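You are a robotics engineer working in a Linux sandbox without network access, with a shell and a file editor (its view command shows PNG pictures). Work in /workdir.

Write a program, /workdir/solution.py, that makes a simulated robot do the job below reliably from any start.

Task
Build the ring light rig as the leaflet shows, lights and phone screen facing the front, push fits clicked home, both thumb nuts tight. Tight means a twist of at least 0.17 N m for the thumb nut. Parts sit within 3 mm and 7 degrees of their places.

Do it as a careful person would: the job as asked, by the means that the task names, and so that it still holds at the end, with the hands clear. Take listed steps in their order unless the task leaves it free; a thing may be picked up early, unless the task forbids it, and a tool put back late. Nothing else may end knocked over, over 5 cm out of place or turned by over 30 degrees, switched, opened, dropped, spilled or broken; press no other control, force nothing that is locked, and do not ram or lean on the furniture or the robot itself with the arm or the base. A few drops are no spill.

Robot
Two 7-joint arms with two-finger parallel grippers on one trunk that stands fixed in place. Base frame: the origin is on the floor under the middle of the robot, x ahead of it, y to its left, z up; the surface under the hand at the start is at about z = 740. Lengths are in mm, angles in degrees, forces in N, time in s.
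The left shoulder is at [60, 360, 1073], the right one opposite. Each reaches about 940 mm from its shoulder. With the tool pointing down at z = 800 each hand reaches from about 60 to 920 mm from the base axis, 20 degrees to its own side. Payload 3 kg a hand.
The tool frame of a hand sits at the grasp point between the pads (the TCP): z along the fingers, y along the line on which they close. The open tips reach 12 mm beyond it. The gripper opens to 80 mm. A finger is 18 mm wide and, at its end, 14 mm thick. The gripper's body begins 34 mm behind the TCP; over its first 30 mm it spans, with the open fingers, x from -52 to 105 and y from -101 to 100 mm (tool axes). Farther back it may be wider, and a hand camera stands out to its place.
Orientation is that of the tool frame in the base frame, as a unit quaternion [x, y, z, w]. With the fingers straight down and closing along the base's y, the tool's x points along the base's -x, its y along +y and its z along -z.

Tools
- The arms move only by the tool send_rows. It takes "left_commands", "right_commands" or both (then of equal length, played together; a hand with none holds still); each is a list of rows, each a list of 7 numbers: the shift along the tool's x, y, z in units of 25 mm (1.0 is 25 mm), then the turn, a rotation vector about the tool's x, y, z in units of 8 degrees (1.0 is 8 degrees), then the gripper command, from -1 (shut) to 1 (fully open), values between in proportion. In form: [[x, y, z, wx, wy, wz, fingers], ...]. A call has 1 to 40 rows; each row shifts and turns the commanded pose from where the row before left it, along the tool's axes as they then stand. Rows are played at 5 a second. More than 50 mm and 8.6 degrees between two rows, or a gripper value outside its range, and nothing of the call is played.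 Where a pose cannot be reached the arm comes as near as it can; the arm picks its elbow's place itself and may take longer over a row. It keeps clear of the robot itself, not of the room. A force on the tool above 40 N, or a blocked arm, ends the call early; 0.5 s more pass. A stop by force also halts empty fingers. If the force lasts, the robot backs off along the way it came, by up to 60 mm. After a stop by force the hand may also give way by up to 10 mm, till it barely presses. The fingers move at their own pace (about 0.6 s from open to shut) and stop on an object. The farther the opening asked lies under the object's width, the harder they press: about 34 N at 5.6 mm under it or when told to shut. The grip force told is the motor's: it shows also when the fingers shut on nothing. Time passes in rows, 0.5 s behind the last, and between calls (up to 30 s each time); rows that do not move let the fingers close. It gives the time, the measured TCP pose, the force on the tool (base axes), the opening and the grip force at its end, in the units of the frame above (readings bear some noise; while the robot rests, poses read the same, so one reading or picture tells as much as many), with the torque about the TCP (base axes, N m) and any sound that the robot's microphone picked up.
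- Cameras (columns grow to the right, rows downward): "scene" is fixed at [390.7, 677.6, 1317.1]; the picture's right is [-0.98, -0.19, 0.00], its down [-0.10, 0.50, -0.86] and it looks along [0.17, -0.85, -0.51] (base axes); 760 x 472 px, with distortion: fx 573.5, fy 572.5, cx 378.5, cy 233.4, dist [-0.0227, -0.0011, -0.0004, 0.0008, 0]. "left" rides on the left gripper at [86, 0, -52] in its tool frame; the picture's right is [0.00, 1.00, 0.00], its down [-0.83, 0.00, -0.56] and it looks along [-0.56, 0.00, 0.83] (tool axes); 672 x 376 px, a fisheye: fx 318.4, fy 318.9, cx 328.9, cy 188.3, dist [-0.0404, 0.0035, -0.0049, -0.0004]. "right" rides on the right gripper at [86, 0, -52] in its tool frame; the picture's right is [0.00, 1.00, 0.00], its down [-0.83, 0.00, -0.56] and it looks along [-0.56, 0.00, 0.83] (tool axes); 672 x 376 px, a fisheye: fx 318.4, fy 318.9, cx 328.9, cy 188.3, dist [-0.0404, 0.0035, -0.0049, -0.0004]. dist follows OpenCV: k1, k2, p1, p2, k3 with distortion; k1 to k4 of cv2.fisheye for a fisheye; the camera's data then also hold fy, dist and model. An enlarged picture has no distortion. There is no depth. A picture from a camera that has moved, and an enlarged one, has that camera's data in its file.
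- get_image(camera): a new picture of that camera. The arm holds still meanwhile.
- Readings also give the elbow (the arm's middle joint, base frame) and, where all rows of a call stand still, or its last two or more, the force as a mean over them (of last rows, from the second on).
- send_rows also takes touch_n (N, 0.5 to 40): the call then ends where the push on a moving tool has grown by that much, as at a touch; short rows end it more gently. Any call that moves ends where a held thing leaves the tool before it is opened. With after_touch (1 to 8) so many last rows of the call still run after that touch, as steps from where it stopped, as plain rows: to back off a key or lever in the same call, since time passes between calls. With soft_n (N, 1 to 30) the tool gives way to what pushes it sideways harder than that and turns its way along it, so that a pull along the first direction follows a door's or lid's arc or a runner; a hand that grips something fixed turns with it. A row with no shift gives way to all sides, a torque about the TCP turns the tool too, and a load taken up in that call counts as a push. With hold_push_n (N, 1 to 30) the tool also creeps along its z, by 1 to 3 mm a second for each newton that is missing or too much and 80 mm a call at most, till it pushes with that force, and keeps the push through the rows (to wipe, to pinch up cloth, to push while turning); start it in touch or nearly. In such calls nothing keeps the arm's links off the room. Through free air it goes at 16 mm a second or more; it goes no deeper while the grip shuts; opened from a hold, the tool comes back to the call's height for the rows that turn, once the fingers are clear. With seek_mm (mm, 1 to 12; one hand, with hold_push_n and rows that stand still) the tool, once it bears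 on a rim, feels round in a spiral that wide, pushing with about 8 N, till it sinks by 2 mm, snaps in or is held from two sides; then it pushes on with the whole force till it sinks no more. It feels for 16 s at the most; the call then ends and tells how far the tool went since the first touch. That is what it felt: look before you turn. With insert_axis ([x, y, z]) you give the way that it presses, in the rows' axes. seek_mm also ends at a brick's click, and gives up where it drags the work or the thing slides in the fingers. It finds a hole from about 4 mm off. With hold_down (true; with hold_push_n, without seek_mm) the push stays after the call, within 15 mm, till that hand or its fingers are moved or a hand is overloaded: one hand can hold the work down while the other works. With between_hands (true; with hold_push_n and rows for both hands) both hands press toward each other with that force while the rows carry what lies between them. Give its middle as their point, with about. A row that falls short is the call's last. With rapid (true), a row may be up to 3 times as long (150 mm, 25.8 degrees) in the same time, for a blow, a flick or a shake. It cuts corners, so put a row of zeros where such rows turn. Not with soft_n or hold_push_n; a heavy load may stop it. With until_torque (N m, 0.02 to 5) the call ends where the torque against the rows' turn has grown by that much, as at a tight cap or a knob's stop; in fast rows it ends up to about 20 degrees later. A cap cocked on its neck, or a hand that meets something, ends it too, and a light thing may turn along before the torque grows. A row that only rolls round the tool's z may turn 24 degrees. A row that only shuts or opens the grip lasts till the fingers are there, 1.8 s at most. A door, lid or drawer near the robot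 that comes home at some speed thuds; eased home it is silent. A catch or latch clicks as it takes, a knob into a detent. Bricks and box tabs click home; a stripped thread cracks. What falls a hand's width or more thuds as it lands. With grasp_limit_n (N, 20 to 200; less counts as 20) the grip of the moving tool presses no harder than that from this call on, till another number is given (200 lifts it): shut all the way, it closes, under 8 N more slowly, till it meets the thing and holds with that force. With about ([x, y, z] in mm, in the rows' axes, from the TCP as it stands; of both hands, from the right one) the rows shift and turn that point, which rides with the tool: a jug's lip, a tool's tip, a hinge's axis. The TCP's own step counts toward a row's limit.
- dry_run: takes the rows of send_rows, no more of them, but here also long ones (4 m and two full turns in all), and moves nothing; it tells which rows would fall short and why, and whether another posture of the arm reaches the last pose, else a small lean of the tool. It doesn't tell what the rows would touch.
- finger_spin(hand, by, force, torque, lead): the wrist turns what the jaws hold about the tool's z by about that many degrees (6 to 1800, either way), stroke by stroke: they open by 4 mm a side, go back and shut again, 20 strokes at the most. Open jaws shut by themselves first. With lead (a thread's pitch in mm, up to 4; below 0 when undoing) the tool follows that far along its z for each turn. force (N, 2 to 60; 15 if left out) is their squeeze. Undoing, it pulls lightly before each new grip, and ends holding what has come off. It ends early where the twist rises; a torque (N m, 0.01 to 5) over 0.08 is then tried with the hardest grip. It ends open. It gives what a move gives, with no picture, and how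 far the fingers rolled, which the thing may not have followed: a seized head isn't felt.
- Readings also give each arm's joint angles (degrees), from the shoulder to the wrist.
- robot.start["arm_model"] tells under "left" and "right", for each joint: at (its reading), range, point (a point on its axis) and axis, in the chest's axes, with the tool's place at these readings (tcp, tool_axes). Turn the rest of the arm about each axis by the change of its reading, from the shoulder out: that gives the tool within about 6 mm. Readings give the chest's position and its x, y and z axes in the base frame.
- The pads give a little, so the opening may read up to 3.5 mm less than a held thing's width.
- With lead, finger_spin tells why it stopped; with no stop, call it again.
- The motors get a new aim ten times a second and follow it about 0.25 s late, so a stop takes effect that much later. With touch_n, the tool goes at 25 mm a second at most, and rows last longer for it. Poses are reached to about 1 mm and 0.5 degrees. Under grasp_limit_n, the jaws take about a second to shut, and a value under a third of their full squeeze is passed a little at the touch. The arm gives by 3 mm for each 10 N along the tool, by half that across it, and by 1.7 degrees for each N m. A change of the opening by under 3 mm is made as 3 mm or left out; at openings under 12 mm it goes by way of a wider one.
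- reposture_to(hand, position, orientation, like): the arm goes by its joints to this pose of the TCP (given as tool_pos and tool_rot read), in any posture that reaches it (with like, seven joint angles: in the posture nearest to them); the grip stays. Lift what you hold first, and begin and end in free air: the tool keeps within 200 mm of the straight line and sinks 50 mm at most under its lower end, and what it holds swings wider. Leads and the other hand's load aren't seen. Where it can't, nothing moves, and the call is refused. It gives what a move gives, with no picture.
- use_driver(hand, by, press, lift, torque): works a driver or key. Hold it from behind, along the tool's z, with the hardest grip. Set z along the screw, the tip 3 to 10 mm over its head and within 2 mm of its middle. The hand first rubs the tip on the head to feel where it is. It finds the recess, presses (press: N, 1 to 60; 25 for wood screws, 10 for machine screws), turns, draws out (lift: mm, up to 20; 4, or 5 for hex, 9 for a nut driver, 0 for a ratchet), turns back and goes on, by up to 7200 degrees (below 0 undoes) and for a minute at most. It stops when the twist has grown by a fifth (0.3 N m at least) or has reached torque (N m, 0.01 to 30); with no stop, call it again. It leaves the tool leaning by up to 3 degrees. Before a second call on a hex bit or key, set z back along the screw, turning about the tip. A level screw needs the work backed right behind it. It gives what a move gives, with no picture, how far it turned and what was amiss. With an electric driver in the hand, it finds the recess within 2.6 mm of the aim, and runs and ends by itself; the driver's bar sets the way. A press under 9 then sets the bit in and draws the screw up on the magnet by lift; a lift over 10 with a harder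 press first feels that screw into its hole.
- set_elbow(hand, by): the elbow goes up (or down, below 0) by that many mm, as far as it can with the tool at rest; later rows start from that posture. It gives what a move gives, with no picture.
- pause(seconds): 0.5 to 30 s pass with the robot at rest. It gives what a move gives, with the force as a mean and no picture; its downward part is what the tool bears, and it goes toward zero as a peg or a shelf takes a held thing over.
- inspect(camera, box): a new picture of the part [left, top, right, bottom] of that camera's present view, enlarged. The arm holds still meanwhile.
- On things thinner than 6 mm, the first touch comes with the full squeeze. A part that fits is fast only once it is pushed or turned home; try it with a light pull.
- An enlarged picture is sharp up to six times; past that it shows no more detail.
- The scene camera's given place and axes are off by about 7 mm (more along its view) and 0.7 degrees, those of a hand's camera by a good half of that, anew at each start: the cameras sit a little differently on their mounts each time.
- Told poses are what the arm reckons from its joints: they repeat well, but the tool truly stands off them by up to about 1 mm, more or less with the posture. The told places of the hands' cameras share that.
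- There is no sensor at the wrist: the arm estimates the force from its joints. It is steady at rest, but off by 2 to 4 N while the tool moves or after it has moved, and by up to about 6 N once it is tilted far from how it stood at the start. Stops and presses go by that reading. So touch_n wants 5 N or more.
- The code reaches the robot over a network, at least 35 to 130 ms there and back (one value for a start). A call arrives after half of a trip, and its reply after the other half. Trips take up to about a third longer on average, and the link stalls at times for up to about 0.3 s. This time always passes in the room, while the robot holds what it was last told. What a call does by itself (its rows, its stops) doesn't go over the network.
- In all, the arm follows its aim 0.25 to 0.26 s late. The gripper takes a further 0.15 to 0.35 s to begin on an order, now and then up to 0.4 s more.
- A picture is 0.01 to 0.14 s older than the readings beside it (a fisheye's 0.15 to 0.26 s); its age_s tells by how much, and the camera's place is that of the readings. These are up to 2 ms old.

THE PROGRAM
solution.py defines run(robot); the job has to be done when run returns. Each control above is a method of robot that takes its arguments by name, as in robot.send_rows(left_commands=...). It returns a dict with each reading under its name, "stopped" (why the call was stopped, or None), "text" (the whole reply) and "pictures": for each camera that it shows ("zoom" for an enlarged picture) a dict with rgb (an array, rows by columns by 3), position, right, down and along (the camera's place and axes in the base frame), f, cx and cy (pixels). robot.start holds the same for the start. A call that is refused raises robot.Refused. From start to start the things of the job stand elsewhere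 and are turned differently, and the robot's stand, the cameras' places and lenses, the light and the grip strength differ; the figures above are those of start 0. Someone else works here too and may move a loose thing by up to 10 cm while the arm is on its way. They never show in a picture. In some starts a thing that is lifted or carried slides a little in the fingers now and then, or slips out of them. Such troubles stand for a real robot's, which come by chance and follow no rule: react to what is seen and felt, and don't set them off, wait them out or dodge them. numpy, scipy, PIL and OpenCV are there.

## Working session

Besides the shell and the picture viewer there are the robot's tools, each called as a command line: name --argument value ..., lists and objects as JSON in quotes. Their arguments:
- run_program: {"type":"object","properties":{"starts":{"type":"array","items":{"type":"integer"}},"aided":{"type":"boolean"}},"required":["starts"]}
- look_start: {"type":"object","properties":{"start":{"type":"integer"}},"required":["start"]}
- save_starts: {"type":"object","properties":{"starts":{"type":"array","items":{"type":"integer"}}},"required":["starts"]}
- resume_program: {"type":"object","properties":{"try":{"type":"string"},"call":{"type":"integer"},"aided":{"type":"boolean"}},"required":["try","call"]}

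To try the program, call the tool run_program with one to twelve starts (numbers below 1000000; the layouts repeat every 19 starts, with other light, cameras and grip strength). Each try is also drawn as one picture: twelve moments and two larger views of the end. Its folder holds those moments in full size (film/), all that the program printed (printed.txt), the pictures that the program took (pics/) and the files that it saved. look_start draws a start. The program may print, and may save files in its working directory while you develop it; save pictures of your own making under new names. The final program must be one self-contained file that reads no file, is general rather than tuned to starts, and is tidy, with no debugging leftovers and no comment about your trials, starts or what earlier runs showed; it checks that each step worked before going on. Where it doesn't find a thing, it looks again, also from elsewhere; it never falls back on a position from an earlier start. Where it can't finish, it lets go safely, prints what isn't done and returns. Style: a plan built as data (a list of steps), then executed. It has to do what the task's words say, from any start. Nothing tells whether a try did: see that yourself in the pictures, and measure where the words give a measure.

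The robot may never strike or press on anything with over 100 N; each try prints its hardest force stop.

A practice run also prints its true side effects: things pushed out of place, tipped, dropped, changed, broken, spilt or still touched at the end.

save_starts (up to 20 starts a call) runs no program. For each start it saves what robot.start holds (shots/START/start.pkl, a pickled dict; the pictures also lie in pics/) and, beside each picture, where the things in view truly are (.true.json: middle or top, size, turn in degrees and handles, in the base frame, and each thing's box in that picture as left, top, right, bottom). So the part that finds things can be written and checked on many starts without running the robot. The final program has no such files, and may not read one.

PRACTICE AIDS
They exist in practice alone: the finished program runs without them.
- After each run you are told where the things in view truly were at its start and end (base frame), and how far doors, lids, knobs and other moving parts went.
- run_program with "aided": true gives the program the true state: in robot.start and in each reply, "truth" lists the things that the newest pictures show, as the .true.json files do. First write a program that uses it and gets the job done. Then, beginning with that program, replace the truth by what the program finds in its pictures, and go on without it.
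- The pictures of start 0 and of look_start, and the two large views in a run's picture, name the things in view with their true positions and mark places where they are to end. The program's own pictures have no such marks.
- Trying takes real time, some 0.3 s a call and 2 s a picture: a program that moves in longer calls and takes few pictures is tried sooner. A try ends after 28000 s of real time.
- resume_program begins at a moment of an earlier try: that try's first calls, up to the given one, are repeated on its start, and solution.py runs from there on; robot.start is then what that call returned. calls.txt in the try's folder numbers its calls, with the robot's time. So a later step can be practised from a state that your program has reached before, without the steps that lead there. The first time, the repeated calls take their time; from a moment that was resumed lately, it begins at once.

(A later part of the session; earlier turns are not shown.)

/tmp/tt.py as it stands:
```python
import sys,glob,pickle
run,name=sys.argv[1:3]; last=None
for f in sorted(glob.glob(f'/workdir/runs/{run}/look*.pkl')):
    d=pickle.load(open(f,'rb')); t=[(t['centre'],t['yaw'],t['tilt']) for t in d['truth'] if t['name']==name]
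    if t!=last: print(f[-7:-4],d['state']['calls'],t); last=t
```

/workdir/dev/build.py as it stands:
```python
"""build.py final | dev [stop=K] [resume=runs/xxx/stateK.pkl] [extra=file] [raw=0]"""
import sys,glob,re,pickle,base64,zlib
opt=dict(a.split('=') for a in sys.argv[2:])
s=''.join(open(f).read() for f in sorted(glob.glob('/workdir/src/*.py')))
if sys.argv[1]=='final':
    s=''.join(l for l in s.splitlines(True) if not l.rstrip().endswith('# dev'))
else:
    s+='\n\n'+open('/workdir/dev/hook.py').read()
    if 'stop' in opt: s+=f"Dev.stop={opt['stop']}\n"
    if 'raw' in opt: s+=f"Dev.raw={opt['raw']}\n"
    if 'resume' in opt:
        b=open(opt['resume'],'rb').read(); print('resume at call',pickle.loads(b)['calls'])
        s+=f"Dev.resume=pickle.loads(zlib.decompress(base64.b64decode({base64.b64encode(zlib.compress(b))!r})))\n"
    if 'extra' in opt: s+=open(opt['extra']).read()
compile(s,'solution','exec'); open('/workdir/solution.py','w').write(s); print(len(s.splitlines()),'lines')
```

```bash
cd /workdir; cat /tmp/o1.txt /tmp/o2.txt | cut -c1-330
```

```text
== 0 r 0.0 <base to 660,-200> r 1.5 <phone  to 480,-470> r 0.0 r 1.4 r 0.8 r 0.0 r 1.0 r 1.0 r 3.9 l 3.8 r 4.3 r 3.8 r 0.6 | calls 279 repostures 98 clock 693 cpu 148 base [ 660. -200. -120.]
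== 1 r 0.0 <base to 730,-220> r 0.0 r 0.9 r 0.7 r 0.0 r 1.0 r 1.0 l 2.7 l 3.0 r 5.1 r 4.3 r 0.8 | calls 255 repostures 82 clock 626 cpu 99 base [ 730. -220. -105.]
== 2 r 0.0 <base to 675,-240> r 0.6 <microp to 435,30> r 0.1 r 0.9 r 0.7 r 0.0 r 1.0 r 1.2 l 2.3 l 2.4 r 4.9 r 4.8 r 0.7 | calls 267 repostures 86 clock 656 cpu 165 base [ 675. -240.  -60.]
== 3 r 0.0 <base to 795,-180> r 0.1 <phone  to 585,-450> r 0.0 r 4.5 r 0.7 r 0.3 r 1.0 r 1.1 r 2.5 l 1.7 r 4.9 r 4.9 r 0.7 | calls 254 repostures 73 clock 617 cpu 142 base [ 795. -180.  -60.]
== 4 r 0.0 <base to 715,-80> r 0.0 l 2.7 l 0.8 r 0.2 r 1.4 r 1.0 r 3.0 l 2.0 r 6.4 r 4.2 r 0.8 | calls 260 repostures 87 clock 642 cpu 87 base [ 715.  -80. -105.]
== 5 l 0.2 <base to 705,-95> l 3.6 <microp to 555,205> l 0.2 l 1.0 l 0.8 r 0.0 l 1.0 r 1.0 l 2.3 l 3.1 r 4.5 r 5.6 r 0.8 | calls 269 repostures 88 clock 661 cpu 231 base [ 705.  -95. -105.]
== 6 l 0.0 <base to 575,-175> l 0.2 l 1.1 r 0.8 r 0.0 l 1.0 l 1.0 r 2.3 r 2.3 r 4.3 r 4.0 r 0.6 | calls 269 repostures 96 clock 673 cpu 144 base [ 575. -175. -120.]
== 7 r 0.0 <base to 640,-75> l 0.1 l 0.9 l 0.7 l 0.3 r 1.3 l 1.0 l 3.3 l 1.7 r 4.7 r 4.2 r 0.6 | calls 263 repostures 90 clock 654 cpu 176 base [640. -75. -90.]
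== 8 r 0.0 <base to 765,-105> r 0.2 l 1.4 r 0.7 r 0.0 r 1.0 r 1.0 r 2.5 r 1.5 r 5.3 l 3.7 r 0.6 | calls 258 repostures 85 clock 641 cpu 113 base [ 765. -105.  -75.]
== 9 r 0.0 <base to 720,-165> l 1.1 <cross  to 705,105> r 0.0 r 0.9 r 1.2 r 0.0 r 1.0 r 1.0 l 2.7 l 1.4 r 4.3 r 5.4 r 0.6 | calls 268 repostures 87 clock 651 cpu 197 base [ 720. -165. -120.]
```

```bash
cd /workdir && python3 dev/build.py dev && rm -rf /tmp/src_B && cp -r src /tmp/src_B
```

```text
2469 lines
```

run_program --starts '[18,17,30,21,23,27]' --aided true

```text
start 18: the program ran to its end; ended at 1506 s after 699 calls; force stops 0; side effects: none; picture: runs/030_start18/film.png
truly, at the start (base frame, mm): weighted base middle [550.0, -153.0, 761.0], turned -164.0 degrees; cross bar middle [621.0, 131.0, 756.0], turned -90.0 degrees; microphone holder middle [487.0, 98.0, 756.0], turned -140.0 degrees; fill light middle [354.0, 147.0, 766.0], turned -108.0 degrees; pink phone middle [497.0, -328.0, 823.0], turned -67.0 degrees; square column middle [383.0, -195.0, 802.0], turned -111.0 degrees; thumb nut middle [507.0, 19.0, 748.0], turned 149.0 degrees; thumb nut middle [412.0, -249.0, 748.0], turned -169.0 degrees; microphone middle [812.0, 132.0, 751.0], turned -114.0 degrees; foam windshield middle [537.0, 333.0, 758.0], turned 131.0 degrees; ring light middle [580.0, -496.0, 752.0], turned -81.0 degrees; phone cradle middle [376.0, -495.0, 753.0], turned 55.0 degrees; phone rest middle [497.0, -328.0, 755.0], turned -67.0 degrees; leaflet middle [848.0, -237.0, 873.0], turned -104.0 degrees
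truly, at the end (base frame, mm): weighted base middle [577.0, -135.0, 761.0], turned -118.0 degrees; cross bar middle [564.0, -129.0, 865.0], turned -117.0 degrees; microphone holder middle [631.0, -51.0, 878.0], turned -117.0 degrees; fill light middle [537.0, -232.0, 888.0], turned -117.0 degrees; pink phone middle [539.0, -115.0, 959.0], turned -118.0 degrees; square column middle [586.0, -140.0, 822.0], turned -119.0 degrees; thumb nut middle [618.0, -78.0, 876.0], turned 144.0 degrees; thumb nut middle [553.0, -202.0, 876.0], turned -159.0 degrees; microphone middle [643.0, -29.0, 904.0], turned 61.0 degrees; foam windshield middle [642.0, -28.0, 936.0], turned 157.0 degrees; ring light middle [586.0, -140.0, 955.0], turned -119.0 degrees; phone cradle middle [539.0, -116.0, 889.0], turned 62.0 degrees; phone rest middle [497.0, -327.0, 755.0], turned -67.0 degrees
foam windshield: the foam windshield sits askew
The rig is built.

start 17: the program ran to its end; ended at 1177 s after 586 calls; force stops 0; side effects: none; picture: runs/030_start17/film.png
truly, at the start (base frame, mm): weighted base middle [545.0, -118.0, 761.0], turned 86.0 degrees; cross bar middle [704.0, 265.0, 756.0], turned 146.0 degrees; microphone holder middle [452.0, 57.0, 756.0], turned 133.0 degrees; fill light middle [425.0, 263.0, 766.0], turned -94.0 degrees; pink phone middle [724.0, -281.0, 823.0], turned -108.0 degrees; square column middle [543.0, -254.0, 802.0], turned -102.0 degrees; thumb nut middle [406.0, -71.0, 748.0], turned -32.0 degrees; thumb nut middle [401.0, -134.0, 748.0], turned -11.0 degrees; microphone middle [735.0, -140.0, 751.0], turned -170.0 degrees; foam windshield middle [739.0, -14.0, 758.0], turned 132.0 degrees; ring light middle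 [664.0, -460.0, 752.0], turned -89.0 degrees; phone cradle middle [438.0, -299.0, 753.0], turned 25.0 degrees; phone rest middle [724.0, -281.0, 755.0], turned -108.0 degrees; leaflet middle [918.0, -149.0, 873.0], turned -95.0 degrees
truly, at the end (base frame, mm): weighted base middle [577.0, -18.0, 761.0], turned -120.0 degrees; cross bar middle [565.0, -11.0, 866.0], turned -120.0 degrees; microphone holder middle [637.0, 64.0, 878.0], turned -120.0 degrees; fill light middle [620.0, 216.0, 754.0], turned -69.0 degrees; pink phone middle [724.0, -281.0, 823.0], turned -108.0 degrees; square column middle [586.0, -23.0, 822.0], turned -120.0 degrees; thumb nut middle [621.0, 37.0, 876.0], turned -18.0 degrees; thumb nut middle [545.0, -74.0, 875.0], turned 27.0 degrees; microphone middle [735.0, -140.0, 751.0], turned -170.0 degrees; foam windshield middle [739.0, -14.0, 758.0], turned 132.0 degrees; ring light middle [664.0, -460.0, 752.0], turned -89.0 degrees; phone cradle middle [438.0, -299.0, 753.0], turned 25.0 degrees
cross bar: the cross bar slipped out of the fingers
second thumb nut: the second thumb nut is not on the cross bar
second thumb nut: not found: second thumb nut
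second thumb nut: not found: second thumb nut
second thumb nut: not found: second thumb nut
second thumb nut: not found: second thumb nut
second thumb nut: not found: second thumb nut
second thumb nut: not found: second thumb nut
second thumb nut: not found: second thumb nut
Not done: second thumb nut, microphone, foam windshield, ring light, phone cradle, phone

start 30: the program ran to its end; ended at 1574 s after 625 calls; force stops 0; side effects: none; picture: runs/030_start30/film.png
truly, at the start (base frame, mm): weighted base middle [819.0, -212.0, 761.0], turned 114.0 degrees; cross bar middle [722.0, 3.0, 756.0], turned -178.0 degrees; microphone holder middle [652.0, -240.0, 756.0], turned -17.0 degrees; fill light middle [501.0, 36.0, 766.0], turned 64.0 degrees; pink phone middle [800.0, -438.0, 823.0], turned -80.0 degrees; square column middle [487.0, -337.0, 802.0], turned -98.0 degrees; thumb nut middle [524.0, -135.0, 748.0], turned -36.0 degrees; thumb nut middle [498.0, -225.0, 748.0], turned 169.0 degrees; microphone middle [640.0, -135.0, 751.0], turned -116.0 degrees; foam windshield middle [509.0, -77.0, 758.0], turned -165.0 degrees; ring light middle [723.0, -611.0, 752.0], turned -83.0 degrees; phone cradle middle [631.0, -446.0, 753.0], turned 141.0 degrees; phone rest middle [800.0, -438.0, 755.0], turned -80.0 degrees
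truly, at the end (base frame, mm): weighted base middle [801.0, -219.0, 761.0], turned -92.0 degrees; cross bar middle [787.0, -218.0, 865.0], turned -93.0 degrees; microphone holder middle [815.0, -120.0, 878.0], turned -93.0 degrees; fill light middle [805.0, -324.0, 888.0], turned -93.0 degrees; pink phone middle [757.0, -216.0, 959.0], turned -92.0 degrees; square column middle [811.0, -219.0, 822.0], turned -92.0 degrees; thumb nut middle [807.0, -289.0, 876.0], turned -101.0 degrees; thumb nut middle [814.0, -149.0, 876.0], turned -176.0 degrees; microphone middle [816.0, -95.0, 904.0], turned 146.0 degrees; foam windshield middle [816.0, -95.0, 936.0], turned -149.0 degrees; ring light middle [811.0, -219.0, 955.0], turned -92.0 degrees; phone cradle middle [758.0, -217.0, 889.0], turned 88.0 degrees
The rig is built.

start 21: the program ran to its end; ended at 1451 s after 686 calls; force stops 0; side effects: none; picture: runs/030_start21/film.png
truly, at the start (base frame, mm): weighted base middle [674.0, -246.0, 761.0], turned 179.0 degrees; cross bar middle [687.0, 94.0, 756.0], turned 106.0 degrees; microphone holder middle [564.0, -358.0, 756.0], turned -7.0 degrees; fill light middle [516.0, 88.0, 766.0], turned -154.0 degrees; pink phone middle [718.0, -420.0, 823.0], turned -66.0 degrees; square column middle [478.0, -417.0, 802.0], turned -86.0 degrees; thumb nut middle [539.0, -226.0, 748.0], turned -50.0 degrees; thumb nut middle [428.0, -228.0, 748.0], turned -82.0 degrees; microphone middle [733.0, -116.0, 751.0], turned -47.0 degrees; foam windshield middle [558.0, -114.0, 758.0], turned 12.0 degrees; ring light middle [603.0, -592.0, 752.0], turned -88.0 degrees; phone cradle middle [425.0, -525.0, 753.0], turned 1.0 degrees; phone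 rest middle [718.0, -420.0, 755.0], turned -66.0 degrees
truly, at the end (base frame, mm): weighted base middle [657.0, -240.0, 761.0], turned -105.0 degrees; cross bar middle [643.0, -236.0, 865.0], turned -105.0 degrees; microphone holder middle [692.0, -146.0, 878.0], turned -105.0 degrees; fill light middle [639.0, -343.0, 888.0], turned -106.0 degrees; pink phone middle [615.0, -229.0, 959.0], turned -104.0 degrees; square column middle [666.0, -243.0, 822.0], turned -105.0 degrees; thumb nut middle [684.0, -175.0, 876.0], turned -48.0 degrees; thumb nut middle [648.0, -310.0, 876.0], turned 140.0 degrees; microphone middle [698.0, -122.0, 904.0], turned 91.0 degrees; foam windshield middle [698.0, -122.0, 936.0], turned 137.0 degrees; ring light middle [666.0, -243.0, 955.0], turned -105.0 degrees; phone cradle middle [616.0, -229.0, 889.0], turned 76.0 degrees
microphone holder: the microphone holder sits askew
The rig is built.

start 23: the program ran to its end; ended at 1502 s after 725 calls; force stops 0; side effects: none; picture: runs/030_start23/film.png
truly, at the start (base frame, mm): weighted base middle [790.0, -125.0, 761.0], turned -53.0 degrees; cross bar middle [862.0, 161.0, 756.0], turned 66.0 degrees; microphone holder middle [686.0, 77.0, 756.0], turned -5.0 degrees; fill light middle [646.0, 215.0, 766.0], turned -107.0 degrees; pink phone middle [892.0, -324.0, 823.0], turned -77.0 degrees; square column middle [726.0, -287.0, 802.0], turned -80.0 degrees; thumb nut middle [577.0, -108.0, 748.0], turned -80.0 degrees; thumb nut middle [627.0, -257.0, 748.0], turned 15.0 degrees; microphone middle [568.0, 155.0, 751.0], turned 36.0 degrees; foam windshield middle [582.0, 48.0, 758.0], turned -155.0 degrees; ring light middle [837.0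, -510.0, 752.0], turned -80.0 degrees; phone cradle middle [563.0, -478.0, 753.0], turned -108.0 degrees
truly, at the end (base frame, mm): weighted base middle [707.0, -70.0, 761.0], turned -105.0 degrees; cross bar middle [693.0, -66.0, 865.0], turned -106.0 degrees; microphone holder middle [744.0, 23.0, 878.0], turned -106.0 degrees; fill light middle [687.0, -173.0, 888.0], turned -106.0 degrees; pink phone middle [665.0, -59.0, 959.0], turned -103.0 degrees; square column middle [716.0, -73.0, 822.0], turned -106.0 degrees; thumb nut middle [697.0, -140.0, 876.0], turned -55.0 degrees; thumb nut middle [735.0, -6.0, 876.0], turned 38.0 degrees; microphone middle [750.0, 47.0, 904.0], turned 73.0 degrees; foam windshield middle [750.0, 47.0, 936.0], turned 83.0 degrees; ring light middle [716.0, -73.0, 955.0], turned -106.0 degrees; phone cradle middle [666.0, -59.0, 889.0], turned 77.0 degrees
the fingers shut to 0 mm and did not find the base
fill light: the fill light sits askew
the fingers shut to 35 mm and did not find the foam windshield
The rig is built.

start 27: the program ran to its end; ended at 1352 s after 603 calls; force stops 0; side effects: none; picture: runs/030_start27/film.png
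truly, at the start (base frame, mm): weighted base middle [736.0, -107.0, 761.0], turned 4.0 degrees; cross bar middle [740.0, 171.0, 756.0], turned -91.0 degrees; microphone holder middle [564.0, -215.0, 756.0], turned -110.0 degrees; fill light middle [479.0, 213.0, 766.0], turned -49.0 degrees; pink phone middle [698.0, -334.0, 823.0], turned -112.0 degrees; square column middle [444.0, -226.0, 802.0], turned -52.0 degrees; thumb nut middle [524.0, -113.0, 748.0], turned -35.0 degrees; thumb nut middle [460.0, -107.0, 748.0], turned -73.0 degrees; microphone middle [527.0, 120.0, 751.0], turned -43.0 degrees; foam windshield middle [522.0, -8.0, 758.0], turned 142.0 degrees; ring light middle [696.0, -502.0, 752.0], turned -95.0 degrees; phone cradle middle [522.0, -315.0, 753.0], turned 172.0 degrees; phone rest middle [698.0, -334.0, 755.0], turned -112.0 degrees
truly, at the end (base frame, mm): weighted base middle [761.0, -96.0, 761.0], turned -91.0 degrees; cross bar middle [746.0, -96.0, 865.0], turned -91.0 degrees; microphone holder middle [771.0, 3.0, 878.0], turned -91.0 degrees; fill light middle [769.0, -200.0, 888.0], turned -91.0 degrees; pink phone middle [718.0, -95.0, 959.0], turned -91.0 degrees; square column middle [771.0, -96.0, 822.0], turned -1.0 degrees; thumb nut middle [770.0, -166.0, 876.0], turned -113.0 degrees; thumb nut middle [771.0, -26.0, 876.0], turned -35.0 degrees; microphone middle [771.0, 28.0, 904.0], turned -154.0 degrees; foam windshield middle [770.0, 28.0, 936.0], turned -142.0 degrees; ring light middle [770.0, -96.0, 955.0], turned -91.0 degrees; phone cradle middle [718.0, -96.0, 889.0], turned 89.0 degrees
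The rig is built.
```

```bash
cd /workdir; cat dev/ov.sh; grep -v "repost\|send_r\|finger" runs/030_start17/trace.txt | cut -c1-250 | sed -n 18,75p
```

```text
#!/bin/bash
# ov.sh run : overview of a trace
grep -E "=====|PRINT|route|base at|HEARD (pop|thud)|REFUSED|sits|left the tool|force on the tool (is|was|rose)|blocked" /workdir/runs/$1/trace.txt | sed -E "s/ +/ /g; s/, / /g; s/\(cpu [0-9]+\)//; s/ t[0-9]+\]/]/" | grep -v "base at" | cut -c1-${2:-130}
[32 t75] base at [ 605. -155.] -60: 200.7
[32 t75] base at [590.  40.] -75: 206.2
[32 t75] base at [635.  70.] -120: 205.1
[32 t75] route left 0.0 grasp [ 0. 10. 34.] [ 0.  0. -1.] w16
[38 t118] #3 locate: base [ 543.6 -118.2  761. ] vs truth [-1.4 -0.2  0. ] (z [740.0, 782.0] yaw 86.0 tilt 0)
[49 t138] #4 locate: base [574.1 -19.1 761. ] vs truth [-1.9 -0.1  0. ] (z [740.0, 782.0] yaw -120.0 tilt 0)
[49 t138] ===== step 2 loose parts (cpu 103)
[49 t138] firs at [403. -68.] -174: 30.0
[49 t138] firs at [ 530. -320.] -39: 33.0
[49 t138] firs at [ 530. -320.] -129: 33.0
[49 t138] firs at [ 530. -320.] 51: 33.0
[49 t138] firs at [ 530. -320.] 141: 33.0
[49 t138] firs at [ 530. -320.] -84: 33.0
[49 t138] firs at [ 530. -320.] -174: 33.0
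[49 t138] firs at [ 530. -320.] 96: 33.0
[49 t138] firs at [ 530. -320.] 6: 33.0
[49 t138] firs at [ 500. -380.] 96: 33.0
[49 t138] firs at [ 500. -380.] -39: 33.0
[49 t138] firs at [ 500. -380.] 6: 33.0
[49 t138] firs at [ 500. -380.] 51: 33.0
[49 t138] firs at [ 500. -380.] -174: 33.0
[49 t138] ===== step 3 column (cpu 116)
[49 t138] route left 0.0 grasp [  0.   0. 105.] [ 0. -0. -1.] w14
[53 t157] #5 locate: column [ 541.3 -254.4  802. ] vs truth [-1.7 -0.4  0. ] (z [740.0, 864.0] yaw -102.0 tilt 0)
[63 t170] #6 fit [0.62 0.56] [0.62 0.57]: column [582.7 -23.5 873.8] vs truth [-1.3  0.5  0.8] (z [811.0, 935.0] yaw -120.0 tilt 0); base [574.9 -18.1 761.2] vs truth [-1.1  0.9  0.2] (z [740.0, 782.0] yaw -120.0 tilt 0)
[63 t170] facing [0.14 0.1 ]
[63 t170] column off [ 1.  -0.7 51.5 -0.2  0.3  0.2]
[71 t176] #7 fit [0.61 0.56] [0.61 0.56]: column [583.9 -22.7 850.1] vs truth [-1.1  0.3  0.1] (z [788.0, 912.0] yaw -120.0 tilt 0); base [575.  -17.9 761.2] vs truth [-1.   1.1  0.2] (z [740.0, 782.0] yaw -120.0 tilt 0)
[71 t176] facing [0.18 0.16]
[71 t176] column off [ 0.1  0.3 27.9  0.2 -0.   0.2]
[74 t184] lowered [-0.2 -0.3  1.5 -0.3  0.2 -0.3]
[75 t187] lowered [-0.3 -0.1  1.5 -0.3  0.2 -0.3]
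[76 t190] lowered [ 0.7  0.1  0.1 -0.1  0.  -0.2]
[76 t190] pushed [ 0.7  0.1  0.1 -0.1  0.  -0.2]
[83 t194] #8 fit [0.62 0.64] [0.62 0.64]: column [583.5 -22.9 822.6] vs truth [-1.5  1.1  0.6] (z [760.0, 884.0] yaw -120.0 tilt 0); base [574.9 -17.7 761.1] vs truth [-1.1  1.3  0.1] (z [740.0, 782.0] yaw -120.0 tilt 0)
[83 t194] column sits [ 0.2 -0.   0.5 -0.1  0.3  0.3]
[83 t194] ===== step 4 cross bar (cpu 120)
[83 t194] route left 0.9 grasp [-28.   0.  16.] [ 0.  0. -1.] w36
[87 t199] #9 locate: cross bar [703.1 264.4 755.5] vs truth [-0.9 -0.6 -0.5] (z [740.0, 771.0] yaw 146.0 tilt 0)
[113 t250] #10 closer: cross bar [703.8 264.5 755.5] vs truth [-1.2 -1.5 -0.5] (z [740.0, 771.0] yaw 147.0 tilt 0)
[113 t250] #11 survey table [ 350. -755.] mounts [array([-2.7,  0.1, -2.9, -0.1,  0.4,  0.1]), array([-1.9,  1.8,  2. , -0.1,  0.4, -0.1])]
[113 t250] base [-1.1  1.2  0. ] ; leaflet [ 2.8  0.1 -0.5] ; ring ligh [ 1.5 -0.2  0. ] ; cross bar [-1.2 -1.5 -0.5] ; phone [ 0.4 -0.2  0. ] ; microphon [-1.2 -0.4  0. ] ; phone cra [-0.3 -0.9 -0.2] ; fill ligh [-0.5  0.3  0. ] ; microphon [-0.1  0
[113 t250] route left 0.9 grasp [-28.   0.  16.] [ 0.  0. -1.] w36
[118 t260] #12 locate: cross bar [704.4 264.8 755.5] vs truth [-0.6 -1.2 -0.5] (z [740.0, 771.0] yaw 147.0 tilt 0)
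[129 t278] #13 fit [0.58 0.64] [0.58 0.59]: cross bar [563.1  -9.4 929. ] vs truth [-1.9 -0.4 -0. ] (z [913.0, 945.0] yaw -120.0 tilt 0); column [583.3 -23.9 821.9] vs truth [-1.7  0.1 -0.1] (z [760.0, 884.0] yaw -120.0 tilt 0)
[129 t278] facing [0.61 0.26]
[129 t278] cross bar off [-2.3 -0.3 63.6 -0.3  0.2  0.4]
[135 t282] #14 fit [0.56 0.62] [0.56 0.58]: cross bar [561.9 -10.9 905.3] vs truth [-1.1  0.1  0.3] (z [890.0, 921.0] yaw -120.0 tilt 0); column [583.6 -24.  822.1] vs truth [-1.4  0.   0.1] (z [760.0, 884.0] yaw -120.0 tilt 0)
[135 t282] facing [0.54 0.23]
[135 t282] cross bar off [-0.3 -0.9 39.9  0.2  0.1  0.1]
[140 t290] on the rim [-0.2 -0.3 30.3  0.1 -0.3  0.1]
[141 t309] lowered [ 0.1 -0.9  0.1 -0.1 -0.6 -2. ]
[141 t309] pushed [ 0.1 -0.9  0.1 -0.1 -0.6 -2. ]
[148 t314] #15 fit [0.57 0.55] [0.57 0.57]: cross bar [562.4 -11.1 865.1] vs truth [-1.6 -0.1 -0.9] (z [850.0, 881.0] yaw -122.0 tilt 0); column [583.  -23.8 822. ] vs truth [-1.   0.2  0. ] (z [760.0, 884.0] yaw -120.0 tilt 0)
[148 t314] cross bar sits [ 0.3 -0.1 -0.4 -0.   0.  -1.8]
[148 t314] ===== step 5 microphone holder (cpu 136)
[148 t314] route left 1.1 grasp [-54.   0.  25.] [-0.3  0.  -1. ] w30
[153 t322] #16 locate: microphone holder [451.2  56.1 756. ] vs truth [-0.8 -0.9  0. ] (z [740.0, 772.0] yaw 133.0 tilt 0)
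```

```bash
cd /workdir && grep -v "repost\|send_r\|finger\|facing\| at \[" runs/030_start17/trace.txt | sed -n '/step 6/,$p' | cut -c1-270 | head -36; ls -la --time-style=full-iso runs/030_start*/film.png | cut -c30-
```

```text
[184 t359] ===== step 6 fill light (cpu 144)
[184 t359] route right 0.0 grasp [50.  0. 36.] [ 0.  0. -1.] w26
[190 t373] #20 locate: fill light [425.3 265.6 766. ] vs truth [0.3 2.6 0. ] (z [740.0, 792.0] yaw -94.0 tilt 0)
[201 t388] #21 fit [0.49 0.49] [0.5  0.53]: fill light [ 526.1 -111.6  937.5] vs truth [0.1 0.4 0.5] (z [911.0, 963.0] yaw -122.0 tilt 0); cross bar [564.  -10.5 865. ] vs truth [ 0.   0.5 -1. ] (z [846.0, 886.0] yaw -122.0 tilt 2)
[201 t388] fill light off [ 3.7 -3.9 47.6  0.2  1.9  0.8]
[209 t397] #22 fit [0.46 0.46] [0.5  0.52]: fill light [ 531.1 -111.2  915.8] vs truth [ 0.1  0.8 -0.2] (z [888.0, 944.0] yaw -122.0 tilt 2); cross bar [564.  -10.4 865.1] vs truth [-0.   0.6 -0.9] (z [846.0, 886.0] yaw -122.0 tilt 2)
[209 t397] fill light off [ 1.1  0.8 24.7  0.8 -0.2  0. ]
[215 t402] #23 fit [0.46 0.46] [0.49 0.52]: fill light [ 531.7 -110.   912.8] vs truth [-0.3  0.  -0.2] (z [885.0, 940.0] yaw -122.0 tilt 2); cross bar [564.  -10.4 865.2] vs truth [ 0.   0.6 -0.8] (z [846.0, 886.0] yaw -122.0 tilt 2)
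[215 t402] fill light off [-0.5  0.5 21.8  0.5  0.1 -0. ]
[218 t411] lowered [-0.1  0.1 -2.8 -0.1  0.5  0.1]
[218 t411] pushed [-0.1  0.1 -2.8 -0.1  0.5  0.1]
[225 t415] #24 fit [0.51 0.46] [0.52 0.56]: fill light [ 531.2 -113.8  882.1] vs truth [ 0.2  0.2 -0.9] (z [854.0, 912.0] yaw -121.0 tilt 3); cross bar [563.4 -11.6 865.3] vs truth [ 0.4  0.4 -0.7] (z [843.0, 890.0] yaw -120.0 tilt 3)
[225 t415] fill light sits [-0.4  0.2  0.2  0.3 -0.  -0.2]
[225 t415] ===== step 7 first thumb nut (cpu 157)
[225 t415] shove right [ 0. 90.  0.] from [ 404.62 -101.01  759.59] [-0.   -0.26 -0.97]
[237 t441] #25 closer: first thumb nut [407.3  10.6 748. ] vs truth [0.3 1.6 0. ] (z [740.0, 756.0] yaw -46.0 tilt 0)
[237 t441] route left 1.0 grasp [ 0.  0. 21.] [ 0. -0. -1.] w25
[244 t453] #26 locate: first thumb nut [406.2   9.5 748. ] vs truth [-0.8  0.5  0. ] (z [740.0, 756.0] yaw -46.0 tilt 0)
[255 t469] #27 fit [0.67 0.47] [0.67 0.52]: first thumb nut [619.9  38.4 919.3] vs truth [-1.1  0.4  0.3] (z [911.0, 928.0] yaw -26.0 tilt 0); cross bar [561.9 -11.8 865.7] vs truth [-1.1  0.2 -0.3] (z [843.0, 890.0] yaw -120.0 tilt 3)
[255 t469] first thumb nut off [-2.2  4.8 39.  -2.3 -1.9  0. ]
[261 t474] #28 fit [0.69 0.47] [0.69 0.53]: first thumb nut [617.3  34.5 899. ] vs truth [-0.7  0.5  0. ] (z [890.0, 908.0] yaw -26.0 tilt 3); cross bar [561.7 -11.6 865.8] vs truth [-1.3  0.4 -0.2] (z [843.0, 890.0] yaw -120.0 tilt 3)
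[261 t474] first thumb nut off [ 0.5 -0.  18.8 -0.  -0.3  0. ]
[264 t483] lowered [-0.1  0.3 -0.4  0.1  0.  -0. ]
[264 t483] pushed [-0.1  0.3 -0.4  0.1  0.  -0. ]
[275 t494] #29 fit [0.61 0.46] [0.63 0.61]: first thumb nut [618.4  37.  881.8] vs truth [-1.6  0.  -0.2] (z [874.0, 890.0] yaw -12.0 tilt 0); cross bar [561.9 -11.4 864.9] vs truth [-1.1 -0.4 -1.1] (z [850.0, 881.0] yaw -120.0 tilt 0)
[275 t494] first thumb nut sits [-0.5  0.2  6.  -0.8  0.1  0. ]
[340 t763] #30 fit [0.6  0.44] [0.63 0.6 ]: first thumb nut [620.7  38.4 872.4] vs truth [-1.3  0.4 -0.6] (z [864.0, 881.0] yaw -18.0 tilt 3); cross bar [563.9 -10.3 865.3] vs truth [-2.1 -0.3 -0.7] (z [842.0, 891.0] yaw -121.0 tilt 3)
[340 t763] first thumb nut sits [-0.4  0.1  0.  -0.5 -0.1  0. ]
[340 t763] ===== step 8 second thumb nut (cpu 174)
[340 t763] route left 1.0 grasp [ 0.  0. 21.] [ 0. -0. -1.] w25
[345 t772] #31 locate: second thumb nut [ 400.2 -133.9  748. ] vs truth [-0.8  0.1  0. ] (z [740.0, 756.0] yaw -11.0 tilt 0)
[356 t786] #32 fit [0.66 0.31] [0.69 0.52]: second thumb nut [549.1 -81.9 919.4] vs truth [-0.9  0.1 -0.6] (z [912.0, 928.0] yaw -9.0 tilt 1); cross bar [564.1 -10.1 865.6] vs truth [-1.9 -0.1 -0.4] (z [842.0, 891.0] yaw -121.0 tilt 3)
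[356 t786] second thumb nut off [-1.1  1.6 39.  -2.4 -2.4  0. ]
[362 t793] #33 fit [0.68 0.31] [0.67 0.43]: second thumb nut [550.1 -80.3 898.3] vs truth [-0.9  0.7 -0.7] (z [890.0, 908.0] yaw -9.0 tilt 3); cross bar [564.   -8.2 864.5] vs truth [-2.   1.8 -1.5] (z [842.0, 891.0] yaw -121.0 tilt 3)
[362 t793] second thumb nut off [-2.2 -0.9 19.3 -0.4  0.   0. ]
[368 t798] #34 fit [0.68 0.31] [0.69 0.42]: second thumb nut [548.2 -79.4 894.6] vs truth [-0.8  0.6 -0.4] (z [886.0, 904.0] yaw -10.0 tilt 3); cross bar [563.8  -9.  864.9] vs truth [-2.2  1.  -1.1] (z [842.0, 891.0] yaw -121.0 tilt 3)
679 1970-01-01 00:00:00.000000000 +0000 runs/030_start17/film.png
104 1970-01-01 00:00:00.000000000 +0000 runs/030_start18/film.png
041 1970-01-01 00:00:00.000000000 +0000 runs/030_start21/film.png
955 1970-01-01 00:00:00.000000000 +0000 runs/030_start23/film.png
748 1970-01-01 00:00:00.000000000 +0000 runs/030_start27/film.png
504 1970-01-01 00:00:00.000000000 +0000 runs/030_start30/film.png
```

```bash
cd /workdir && python3 /tmp/tt.py 030_start17 "fill light" | tail -22 | cut -c1-150; grep -n "" runs/030_start17/trace.txt | sed -n '/#30 /,/#32 /p' | cut -c1-200; grep -v "repost\|send_r\|finger\|facing\| at \[" runs/030_start17/trace.txt | sed -n '/#34 /,$p' | cut -c1-220 | head -14
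```

```text
001 18 [([425.0, 263.0, 766.0], -94.0, 0)]
021 201 [([526.0, -112.0, 937.0], -122.0, 0)]
022 209 [([531.0, -112.0, 916.0], -122.0, 2)]
023 215 [([532.0, -110.0, 913.0], -122.0, 2)]
024 225 [([531.0, -114.0, 883.0], -121.0, 3)]
029 275 [([532.0, -112.0, 888.0], -121.0, 0)]
030 340 [([620.0, 216.0, 754.0], -69.0, 91)]
308:[340 t763] #30 fit [0.6  0.44] [0.63 0.6 ]: first thumb nut [620.7  38.4 872.4] vs truth [-1.3  0.4 -0.6] (z [864.0, 881.0] yaw -18.0 tilt 3); cross bar [563.9 -10.3 865.3] vs truth [-2.1 -0.3 -0.
309:[340 t763] first thumb nut sits [-0.4  0.1  0.  -0.5 -0.1  0. ]
310:[340 t763] ===== step 8 second thumb nut (cpu 174)
311:[340 t763] route left 1.0 grasp [ 0.  0. 21.] [ 0. -0. -1.] w25
312:[341 t768]   l repost   -> [402.0, -134.8, 951.1] F[0.4, 0.1, -0.2] M[-0.21, -0.07, 0.06] w39.3/0 dq0
313:[342 t770]   l repost   -> [401.8, -134.9, 831.3] F[-0.1, 0.7, 0.5] M[-0.29, 0.06, 0.05] w39.3/0 dq1
314:[343 t771]   l send_r 1  -> [401.8, -134.9, 831.3] F[0.0, 0.7, 0.4] M[-0.29, 0.08, 0.05] w39.3/0
315:[345 t772] #31 locate: second thumb nut [ 400.2 -133.9  748. ] vs truth [-0.8  0.1  0. ] (z [740.0, 756.0] yaw -11.0 tilt 0)
316:[346 t776]   l send_r 4 {'touch_n': 8.0} -> [399.5, -133.4, 760.4] F[1.2, 0.0, -0.1] M[-0.14, -0.03, -0.05] w39.3/0
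317:[347 t777]   l send_r 1  -> [399.5, -133.3, 760.5] F[1.1, 0.2, 0.0] M[-0.11, -0.03, -0.04] w25.5/38
318:[348 t779]   l send_r 4  -> [399.5, -133.8, 801.3] F[-0.1, 0.9, -1.9] M[-0.21, -0.03, -0.09] w25.5/38
319:[349 t781]   l repost   -> [435.9, -36.8, 969.0] F[1.3, 0.5, -0.6] M[-0.24, 0.19, 0.0] w25.1/38 dq2
320:[350 t782]   l repost   -> [549.2, -82.8, 932.3] F[-0.3, -0.8, -1.4] M[-0.1, -0.06, -0.09] w25.1/38 dq1
321:[351 t785]   r repost   -> [713.6, -221.4, 969.9] F[-0.4, 0.8, 1.0] M[-0.25, 0.23, 0.02] w59.8/0 dq4
322:[356 t786] #32 fit [0.66 0.31] [0.69 0.52]: second thumb nut [549.1 -81.9 919.4] vs truth [-0.9  0.1 -0.6] (z [912.0, 928.0] yaw -9.0 tilt 1); cross bar [564.1 -10.1 865.6] vs truth [-1.9 -0.1 -0.
[368 t798] #34 fit [0.68 0.31] [0.69 0.42]: second thumb nut [548.2 -79.4 894.6] vs truth [-0.8  0.6 -0.4] (z [886.0, 904.0] yaw -10.0 tilt 3); cross bar [563.8  -9.  864.9] vs truth [-2.2  1.  -1.1] (z [842.0, 891.0] ya
[368 t798] second thumb nut off [-0.  -0.7 15.4 -0.2  0.2  0. ]
[373 t808] lowered [-0.1  0.7  3.5 -0.3  0.2  0. ]
[373 t808] pushed [-0.1  0.7  3.5 -0.3  0.2  0. ]
[383 t818] #35 fit [0.18 0.39] [0.21 0.56]: second thumb nut [550.3 -82.3 890.8] vs truth [ 5.3 -8.3 15.8] (z [857.0, 892.0] yaw 27.0 tilt 90); cross bar [563.9 -11.  865. ] vs truth [-1.1  0.  -1. ] (z [850.0, 881.0] ya
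[383 t818] #36 fit [0.2  0.39] [0.21 0.56]: second thumb nut [550.4 -82.2 890.6] vs truth [ 5.4 -8.2 15.6] (z [857.0, 892.0] yaw 27.0 tilt 90); cross bar [563.9 -11.  865. ] vs truth [-1.1  0.  -1. ] (z [850.0, 881.0] ya
[383 t818] second thumb nut sits [-1.8  1.3 15.2  5.5 -0.  -0. ]
[383 t818] PRINT second thumb nut: the second thumb nut is not on the cross bar
[401 t860] #37 survey table [ 350. -755.] mounts [array([-2.7,  0.1, -2.9, -0.1,  0.4,  0.1]), array([-1.9,  1.8,  2. , -0.1,  0.4, -0.1])]
[401 t860] base [-1.1  0.1  0. ] ; leaflet [ 2.8  0.1 -0.5] ; ring ligh [ 1.5 -0.3  0. ] ; cross bar [-1.1  0.4 -0.5] ; phone [ 0.4 -0.4  0. ] ; microphon [-1.4 -0.1  0. ] ; phone cra [-0.2 -0.9 -0.2] ; fill ligh [ -87.8
[410 t872] #38 survey table [ 350. -755.] mounts [array([-2.7,  0.1, -2.9, -0.1,  0.4,  0.1]), array([-1.9,  1.8,  2. , -0.1,  0.4, -0.1])]
[410 t872] base [-1.1  0.1  0. ] ; leaflet [ 2.8  0.1 -0.5] ; ring ligh [ 0.7 -0.8  0. ] ; cross bar [-1.1  0.4 -0.5] ; phone [-0.4 -0.9  0. ] ; microphon [-1.4 -0.1  0. ] ; phone cra [-0.7 -1.  -0.2] ; fill ligh [ -87.8
[410 t872] PRINT second thumb nut: not found: second thumb nut
[430 t910] #39 survey table [ 350. -755.] mounts [array([-2.7,  0.1, -2.9, -0.1,  0.4,  0.1]), array([-1.9,  1.8,  2. , -0.1,  0.4, -0.1])]
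```

View /workdir/runs/030_start17/film.png

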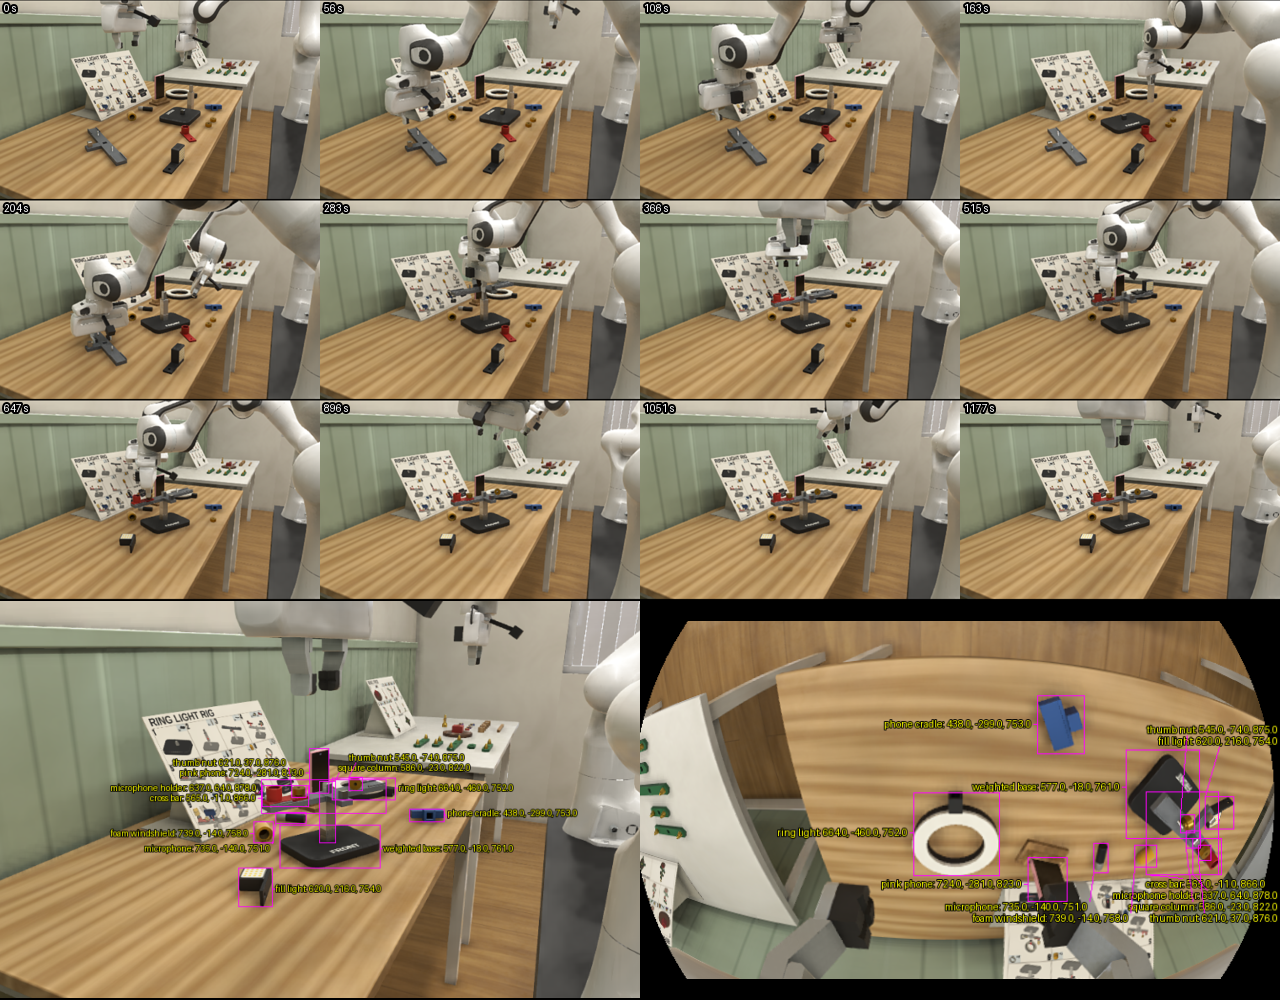

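```bash
cd /workdir && sed -n '/#29 /,/#30 /p' runs/030_start17/trace.txt | sed -E "s/\{'by.*\} //; s/ +/ /g" | cut -c1-190; grep -n "thud\|HEARD" runs/030_start17/trace.txt | cut -c1-60,150-260
```

```text
[275 t494] #29 fit [0.61 0.46] [0.63 0.61]: first thumb nut [618.4 37. 881.8] vs truth [-1.6 0. -0.2] (z [874.0, 890.0] yaw -12.0 tilt 0); cross bar [561.9 -11.4 864.9] vs truth [-1.1 -0.4 -
[275 t494] first thumb nut sits [-0.5 0.2 6. -0.8 0.1 0. ]
[276 t500] l send_r 14 {'touch_n': 8.0} -> [618.9, 37.7, 918.7] F[1.5, -0.6, -1.4] M[-0.08, 0.15, 0.02] w41.4/0
[278 t503] l send_r 4 {'touch_n': 8.0} -> [618.0, 36.3, 893.4] F[-1.2, -0.2, -1.3] M[0.02, -0.21, 0.03] w41.4/0
[280 t505] l send_r 1 {'touch_n': 8.0} -> [618.6, 37.0, 893.6] F[0.0, -0.2, -1.2] M[-0.01, -0.03, 0.08] w41.4/0
[282 t507] l send_r 2 -> [617.9, 37.5, 894.0] F[0.2, -0.2, -1.5] M[0.04, -0.01, -0.03] w41.4/0
[283 t515] l finger -> [618.5, 36.9, 893.9] F[1.2, 0.6, 0.3] M[-0.26, 0.24, -0.05] w41.4/0
[284 t517] l send_r 5 -> [618.2, 36.4, 893.0] F[1.7, 0.2, -1.1] M[-0.06, 0.05, -0.1] w41.4/0
[285 t525] l finger -> [618.4, 36.7, 892.9] F[-0.4, -1.0, -0.8] M[0.03, -0.17, -0.03] w41.2/0
[286 t526] l send_r 5 -> [618.3, 36.7, 893.9] F[1.1, 0.6, -0.3] M[-0.26, 0.14, -0.11] w41.2/0
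[287 t534] l finger -> [618.5, 36.6, 893.8] F[0.2, -0.7, -0.3] M[0.07, -0.12, -0.14] w38.6/0
[288 t536] l send_r 5 -> [617.5, 37.3, 893.4] F[-0.5, 0.6, -1.8] M[-0.2, -0.27, 0.1] w41.6/0
[289 t544] l finger -> [618.5, 37.1, 892.5] F[0.6, -0.4, -0.8] M[-0.12, 0.12, -0.02] w40.7/0
[290 t546] l send_r 5 -> [618.5, 37.1, 893.1] F[-0.8, -0.9, -0.3] M[0.09, -0.03, 0.01] w40.7/0
[291 t553] l finger -> [618.4, 36.7, 893.2] F[1.3, -0.9, -0.7] M[0.01, 0.14, -0.08] w41.4/0
[292 t555] l send_r 5 -> [617.8, 36.5, 892.4] F[0.9, -1.0, -1.2] M[0.11, 0.28, -0.05] w41.4/0
[293 t562] l finger -> [617.9, 36.6, 892.5] F[-0.1, -0.8, -1.2] M[-0.1, 0.03, -0.02] w41.2/0
[294 t564] l send_r 5 -> [617.9, 37.2, 891.9] F[0.1, 0.2, -0.5] M[-0.22, 0.01, 0.04] w41.2/0
[295 t572] l finger -> [618.6, 37.0, 892.3] F[0.7, 0.6, -0.8] M[0.05, 0.1, 0.11] w38.6/0
[296 t574] l send_r 5 -> [617.6, 36.2, 891.6] F[-0.3, -1.7, -1.8] M[-0.03, -0.12, 0.11] w41.6/0
[297 t582] l finger -> [618.0, 36.7, 891.5] F[0.2, -0.4, -1.5] M[-0.02, -0.02, 0.01] w40.7/0
[298 t583] l send_r 5 -> [618.1, 36.7, 891.8] F[0.5, -0.6, -1.8] M[-0.08, 0.13, 0.22] w40.7/0
[299 t591] l finger -> [618.6, 36.6, 892.0] F[0.2, -1.0, -0.9] M[-0.08, -0.08, -0.07] w41.4/0
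[300 t593] l send_r 5 -> [618.2, 36.5, 891.9] F[0.6, -0.9, -1.7] M[-0.03, -0.04, 0.03] w41.4/0
[301 t600] l finger -> [617.8, 36.9, 891.9] F[1.4, -0.7, -1.2] M[-0.02, 0.06, -0.06] w41.2/0
[302 t602] l send_r 5 -> [618.6, 36.6, 891.3] F[-0.7, 1.0, -0.8] M[-0.06, 0.0, -0.14] w41.2/0
[303 t610] l finger -> [618.9, 36.6, 891.5] F[0.2, -1.2, 0.1] M[-0.06, -0.01, -0.09] w39.6/0
[304 t612] l send_r 5 -> [618.0, 36.4, 890.9] F[0.5, -1.2, -1.4] M[-0.05, -0.04, -0.08] w39.6/0
[305 t619] l finger -> [618.3, 36.5, 890.6] F[1.3, 0.2, -0.9] M[-0.22, 0.08, 0.02] w40.9/0 HEARD thud, thud
[306 t621] l send_r 5 -> [617.7, 36.6, 891.0] F[0.8, -1.3, -1.8] M[-0.01, 0.24, -0.18] w40.9/0
[307 t629] l finger -> [619.4, 36.7, 891.0] F[0.2, -0.7, -0.8] M[-0.12, 0.11, 0.02] w38.4/0
[308 t631] l send_r 5 -> [617.6, 36.7, 890.8] F[-0.1, -0.4, -0.9] M[-0.18, -0.14, -0.12] w41.4/0
[309 t638] l finger -> [618.9, 37.0, 891.2] F[1.0, -0.3, -0.5] M[-0.11, 0.25, -0.1] w39.6/0
[310 t640] l send_r 5 -> [618.9, 37.0, 890.6] F[-0.4, -0.5, -1.3] M[-0.08, -0.09, 0.05] w39.6/0
[311 t647] l finger -> [619.3, 36.8, 890.6] F[0.0, -0.1, -0.9] M[-0.05, -0.1, 0.12] w39.6/0
[312 t649] l send_r 5 -> [618.6, 36.3, 891.2] F[0.9, 1.1, 0.3] M[-0.27, -0.04, -0.07] w39.6/0
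[313 t657] l finger -> [619.2, 36.3, 890.8] F[-0.5, 0.5, 0.4] M[-0.28, -0.13, -0.07] w38.4/0
[314 t659] l send_r 5 -> [618.3, 36.5, 890.5] F[1.0, -1.7, 0.1] M[0.12, 0.13, -0.02] w41.4/0
[315 t666] l finger -> [619.2, 36.6, 891.6] F[0.3, 0.4, -0.8] M[-0.28, 0.0, -0.11] w39.3/0
[316 t668] l send_r 5 -> [618.4, 36.9, 889.4] F[0.5, 0.0, -1.2] M[-0.18, 0.06, -0.05] w39.3/0
[317 t676] l finger -> [618.9, 36.7, 889.8] F[0.1, -0.3, -0.5] M[-0.3, 0.11, 0.01] w39.6/0
[318 t678] l send_r 5 -> [618.2, 36.8, 889.3] F[-1.7, 0.2, -0.1] M[-0.28, -0.06, -0.02] w39.6/0
[319 t686] l finger -> [619.2, 37.0, 889.9] F[-0.3, 0.2, 0.0] M[-0.22, -0.04, 0.01] w39.6/0
[320 t688] l send_r 5 -> [617.4, 36.6, 889.3] F[0.0, -1.4, -1.7] M[-0.02, -0.01, -0.14] w39.6/0
[321 t696] l finger -> [618.4, 36.5, 890.2] F[1.5, -0.9, -0.4] M[-0.05, 0.26, -0.02] w39.3/0
[322 t697] l send_r 5 -> [618.7, 36.5, 889.4] F[-0.3, -2.3, -0.2] M[-0.01, -0.1, -0.02] w39.3/0
[323 t706] l finger -> [619.5, 36.4, 888.8] F[0.5, 1.3, 0.0] M[-0.44, -0.04, -0.1] w39.3/0
[324 t708] l send_r 5 -> [618.3, 37.0, 889.6] F[1.0, 0.7, -0.3] M[-0.13, 0.12, -0.02] w39.3/0
[325 t716] l finger -> [618.7, 36.7, 889.9] F[0.0, -0.8, 0.2] M[-0.03, 0.03, -0.09] w39.3/0
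[326 t717] l send_r 5 -> [617.9, 36.7, 889.1] F[0.3, 0.1, -2.0] M[-0.25, -0.04, -0.07] w39.3/0
[327 t725] l finger -> [619.3, 36.5, 888.9] F[0.7, -0.5, -0.5] M[-0.38, -0.07, 0.05] w38.4/0
[328 t727] l send_r 5 -> [618.8, 37.1, 888.7] F[0.9, -0.1, -0.4] M[-0.12, 0.18, -0.01] w41.4/0
[329 t735] l finger -> [618.9, 36.0, 889.8] F[-0.2, -1.1, -1.3] M[0.01, 0.04, -0.11] w38.4/0
[330 t736] l send_r 5 -> [618.6, 36.8, 888.4] F[-0.7, -0.2, 0.2] M[-0.27, -0.14, -0.12] w41.4/0
[331 t744] l finger -> [620.0, 36.7, 888.9] F[0.0, -1.2, -0.6] M[0.05, 0.07, -0.15] w39.6/0
[332 t746] l send_r 5 -> [618.8, 37.0, 888.1] F[-0.3, -0.3, -0.9] M[-0.05, 0.24, 0.08] w39.6/0
[333 t760] l finger -> [621.0, 36.9, 889.1] F[0.0, -0.5, -0.8] M[-0.17, -0.02, -0.06] w39.3/0 STOP the twist at the wrist rose to the torque asked for
[334 t760] l send_r 1 -> [621.0, 36.9, 889.1] F[0.0, -0.5, -0.7] M[-0.18, -0.01, -0.06] w39.3/0
[335 t762] l send_r 6 -> [617.7, 38.1, 948.1] F[0.3, -1.0, -1.7] M[-0.05, -0.02, -0.07] w39.3/0
[340 t763] #30 fit [0.6 0.44] [0.63 0.6 ]: first thumb nut [620.7 38.4 872.4] vs truth [-1.3 0.4 -0.6] (z [864.0, 881.0] yaw -18.0 tilt 3); cross bar [563.9 -10.3 865.3] vs truth [-2.1 -0.3 
89:[76 t190]   l send_r 31 {'touch_n': 23} -> [583.5, -24.1,nd): touch
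277:[305 t619]   l finger  {'by': 80, 'lead': 1.0, 'torque': thud
```

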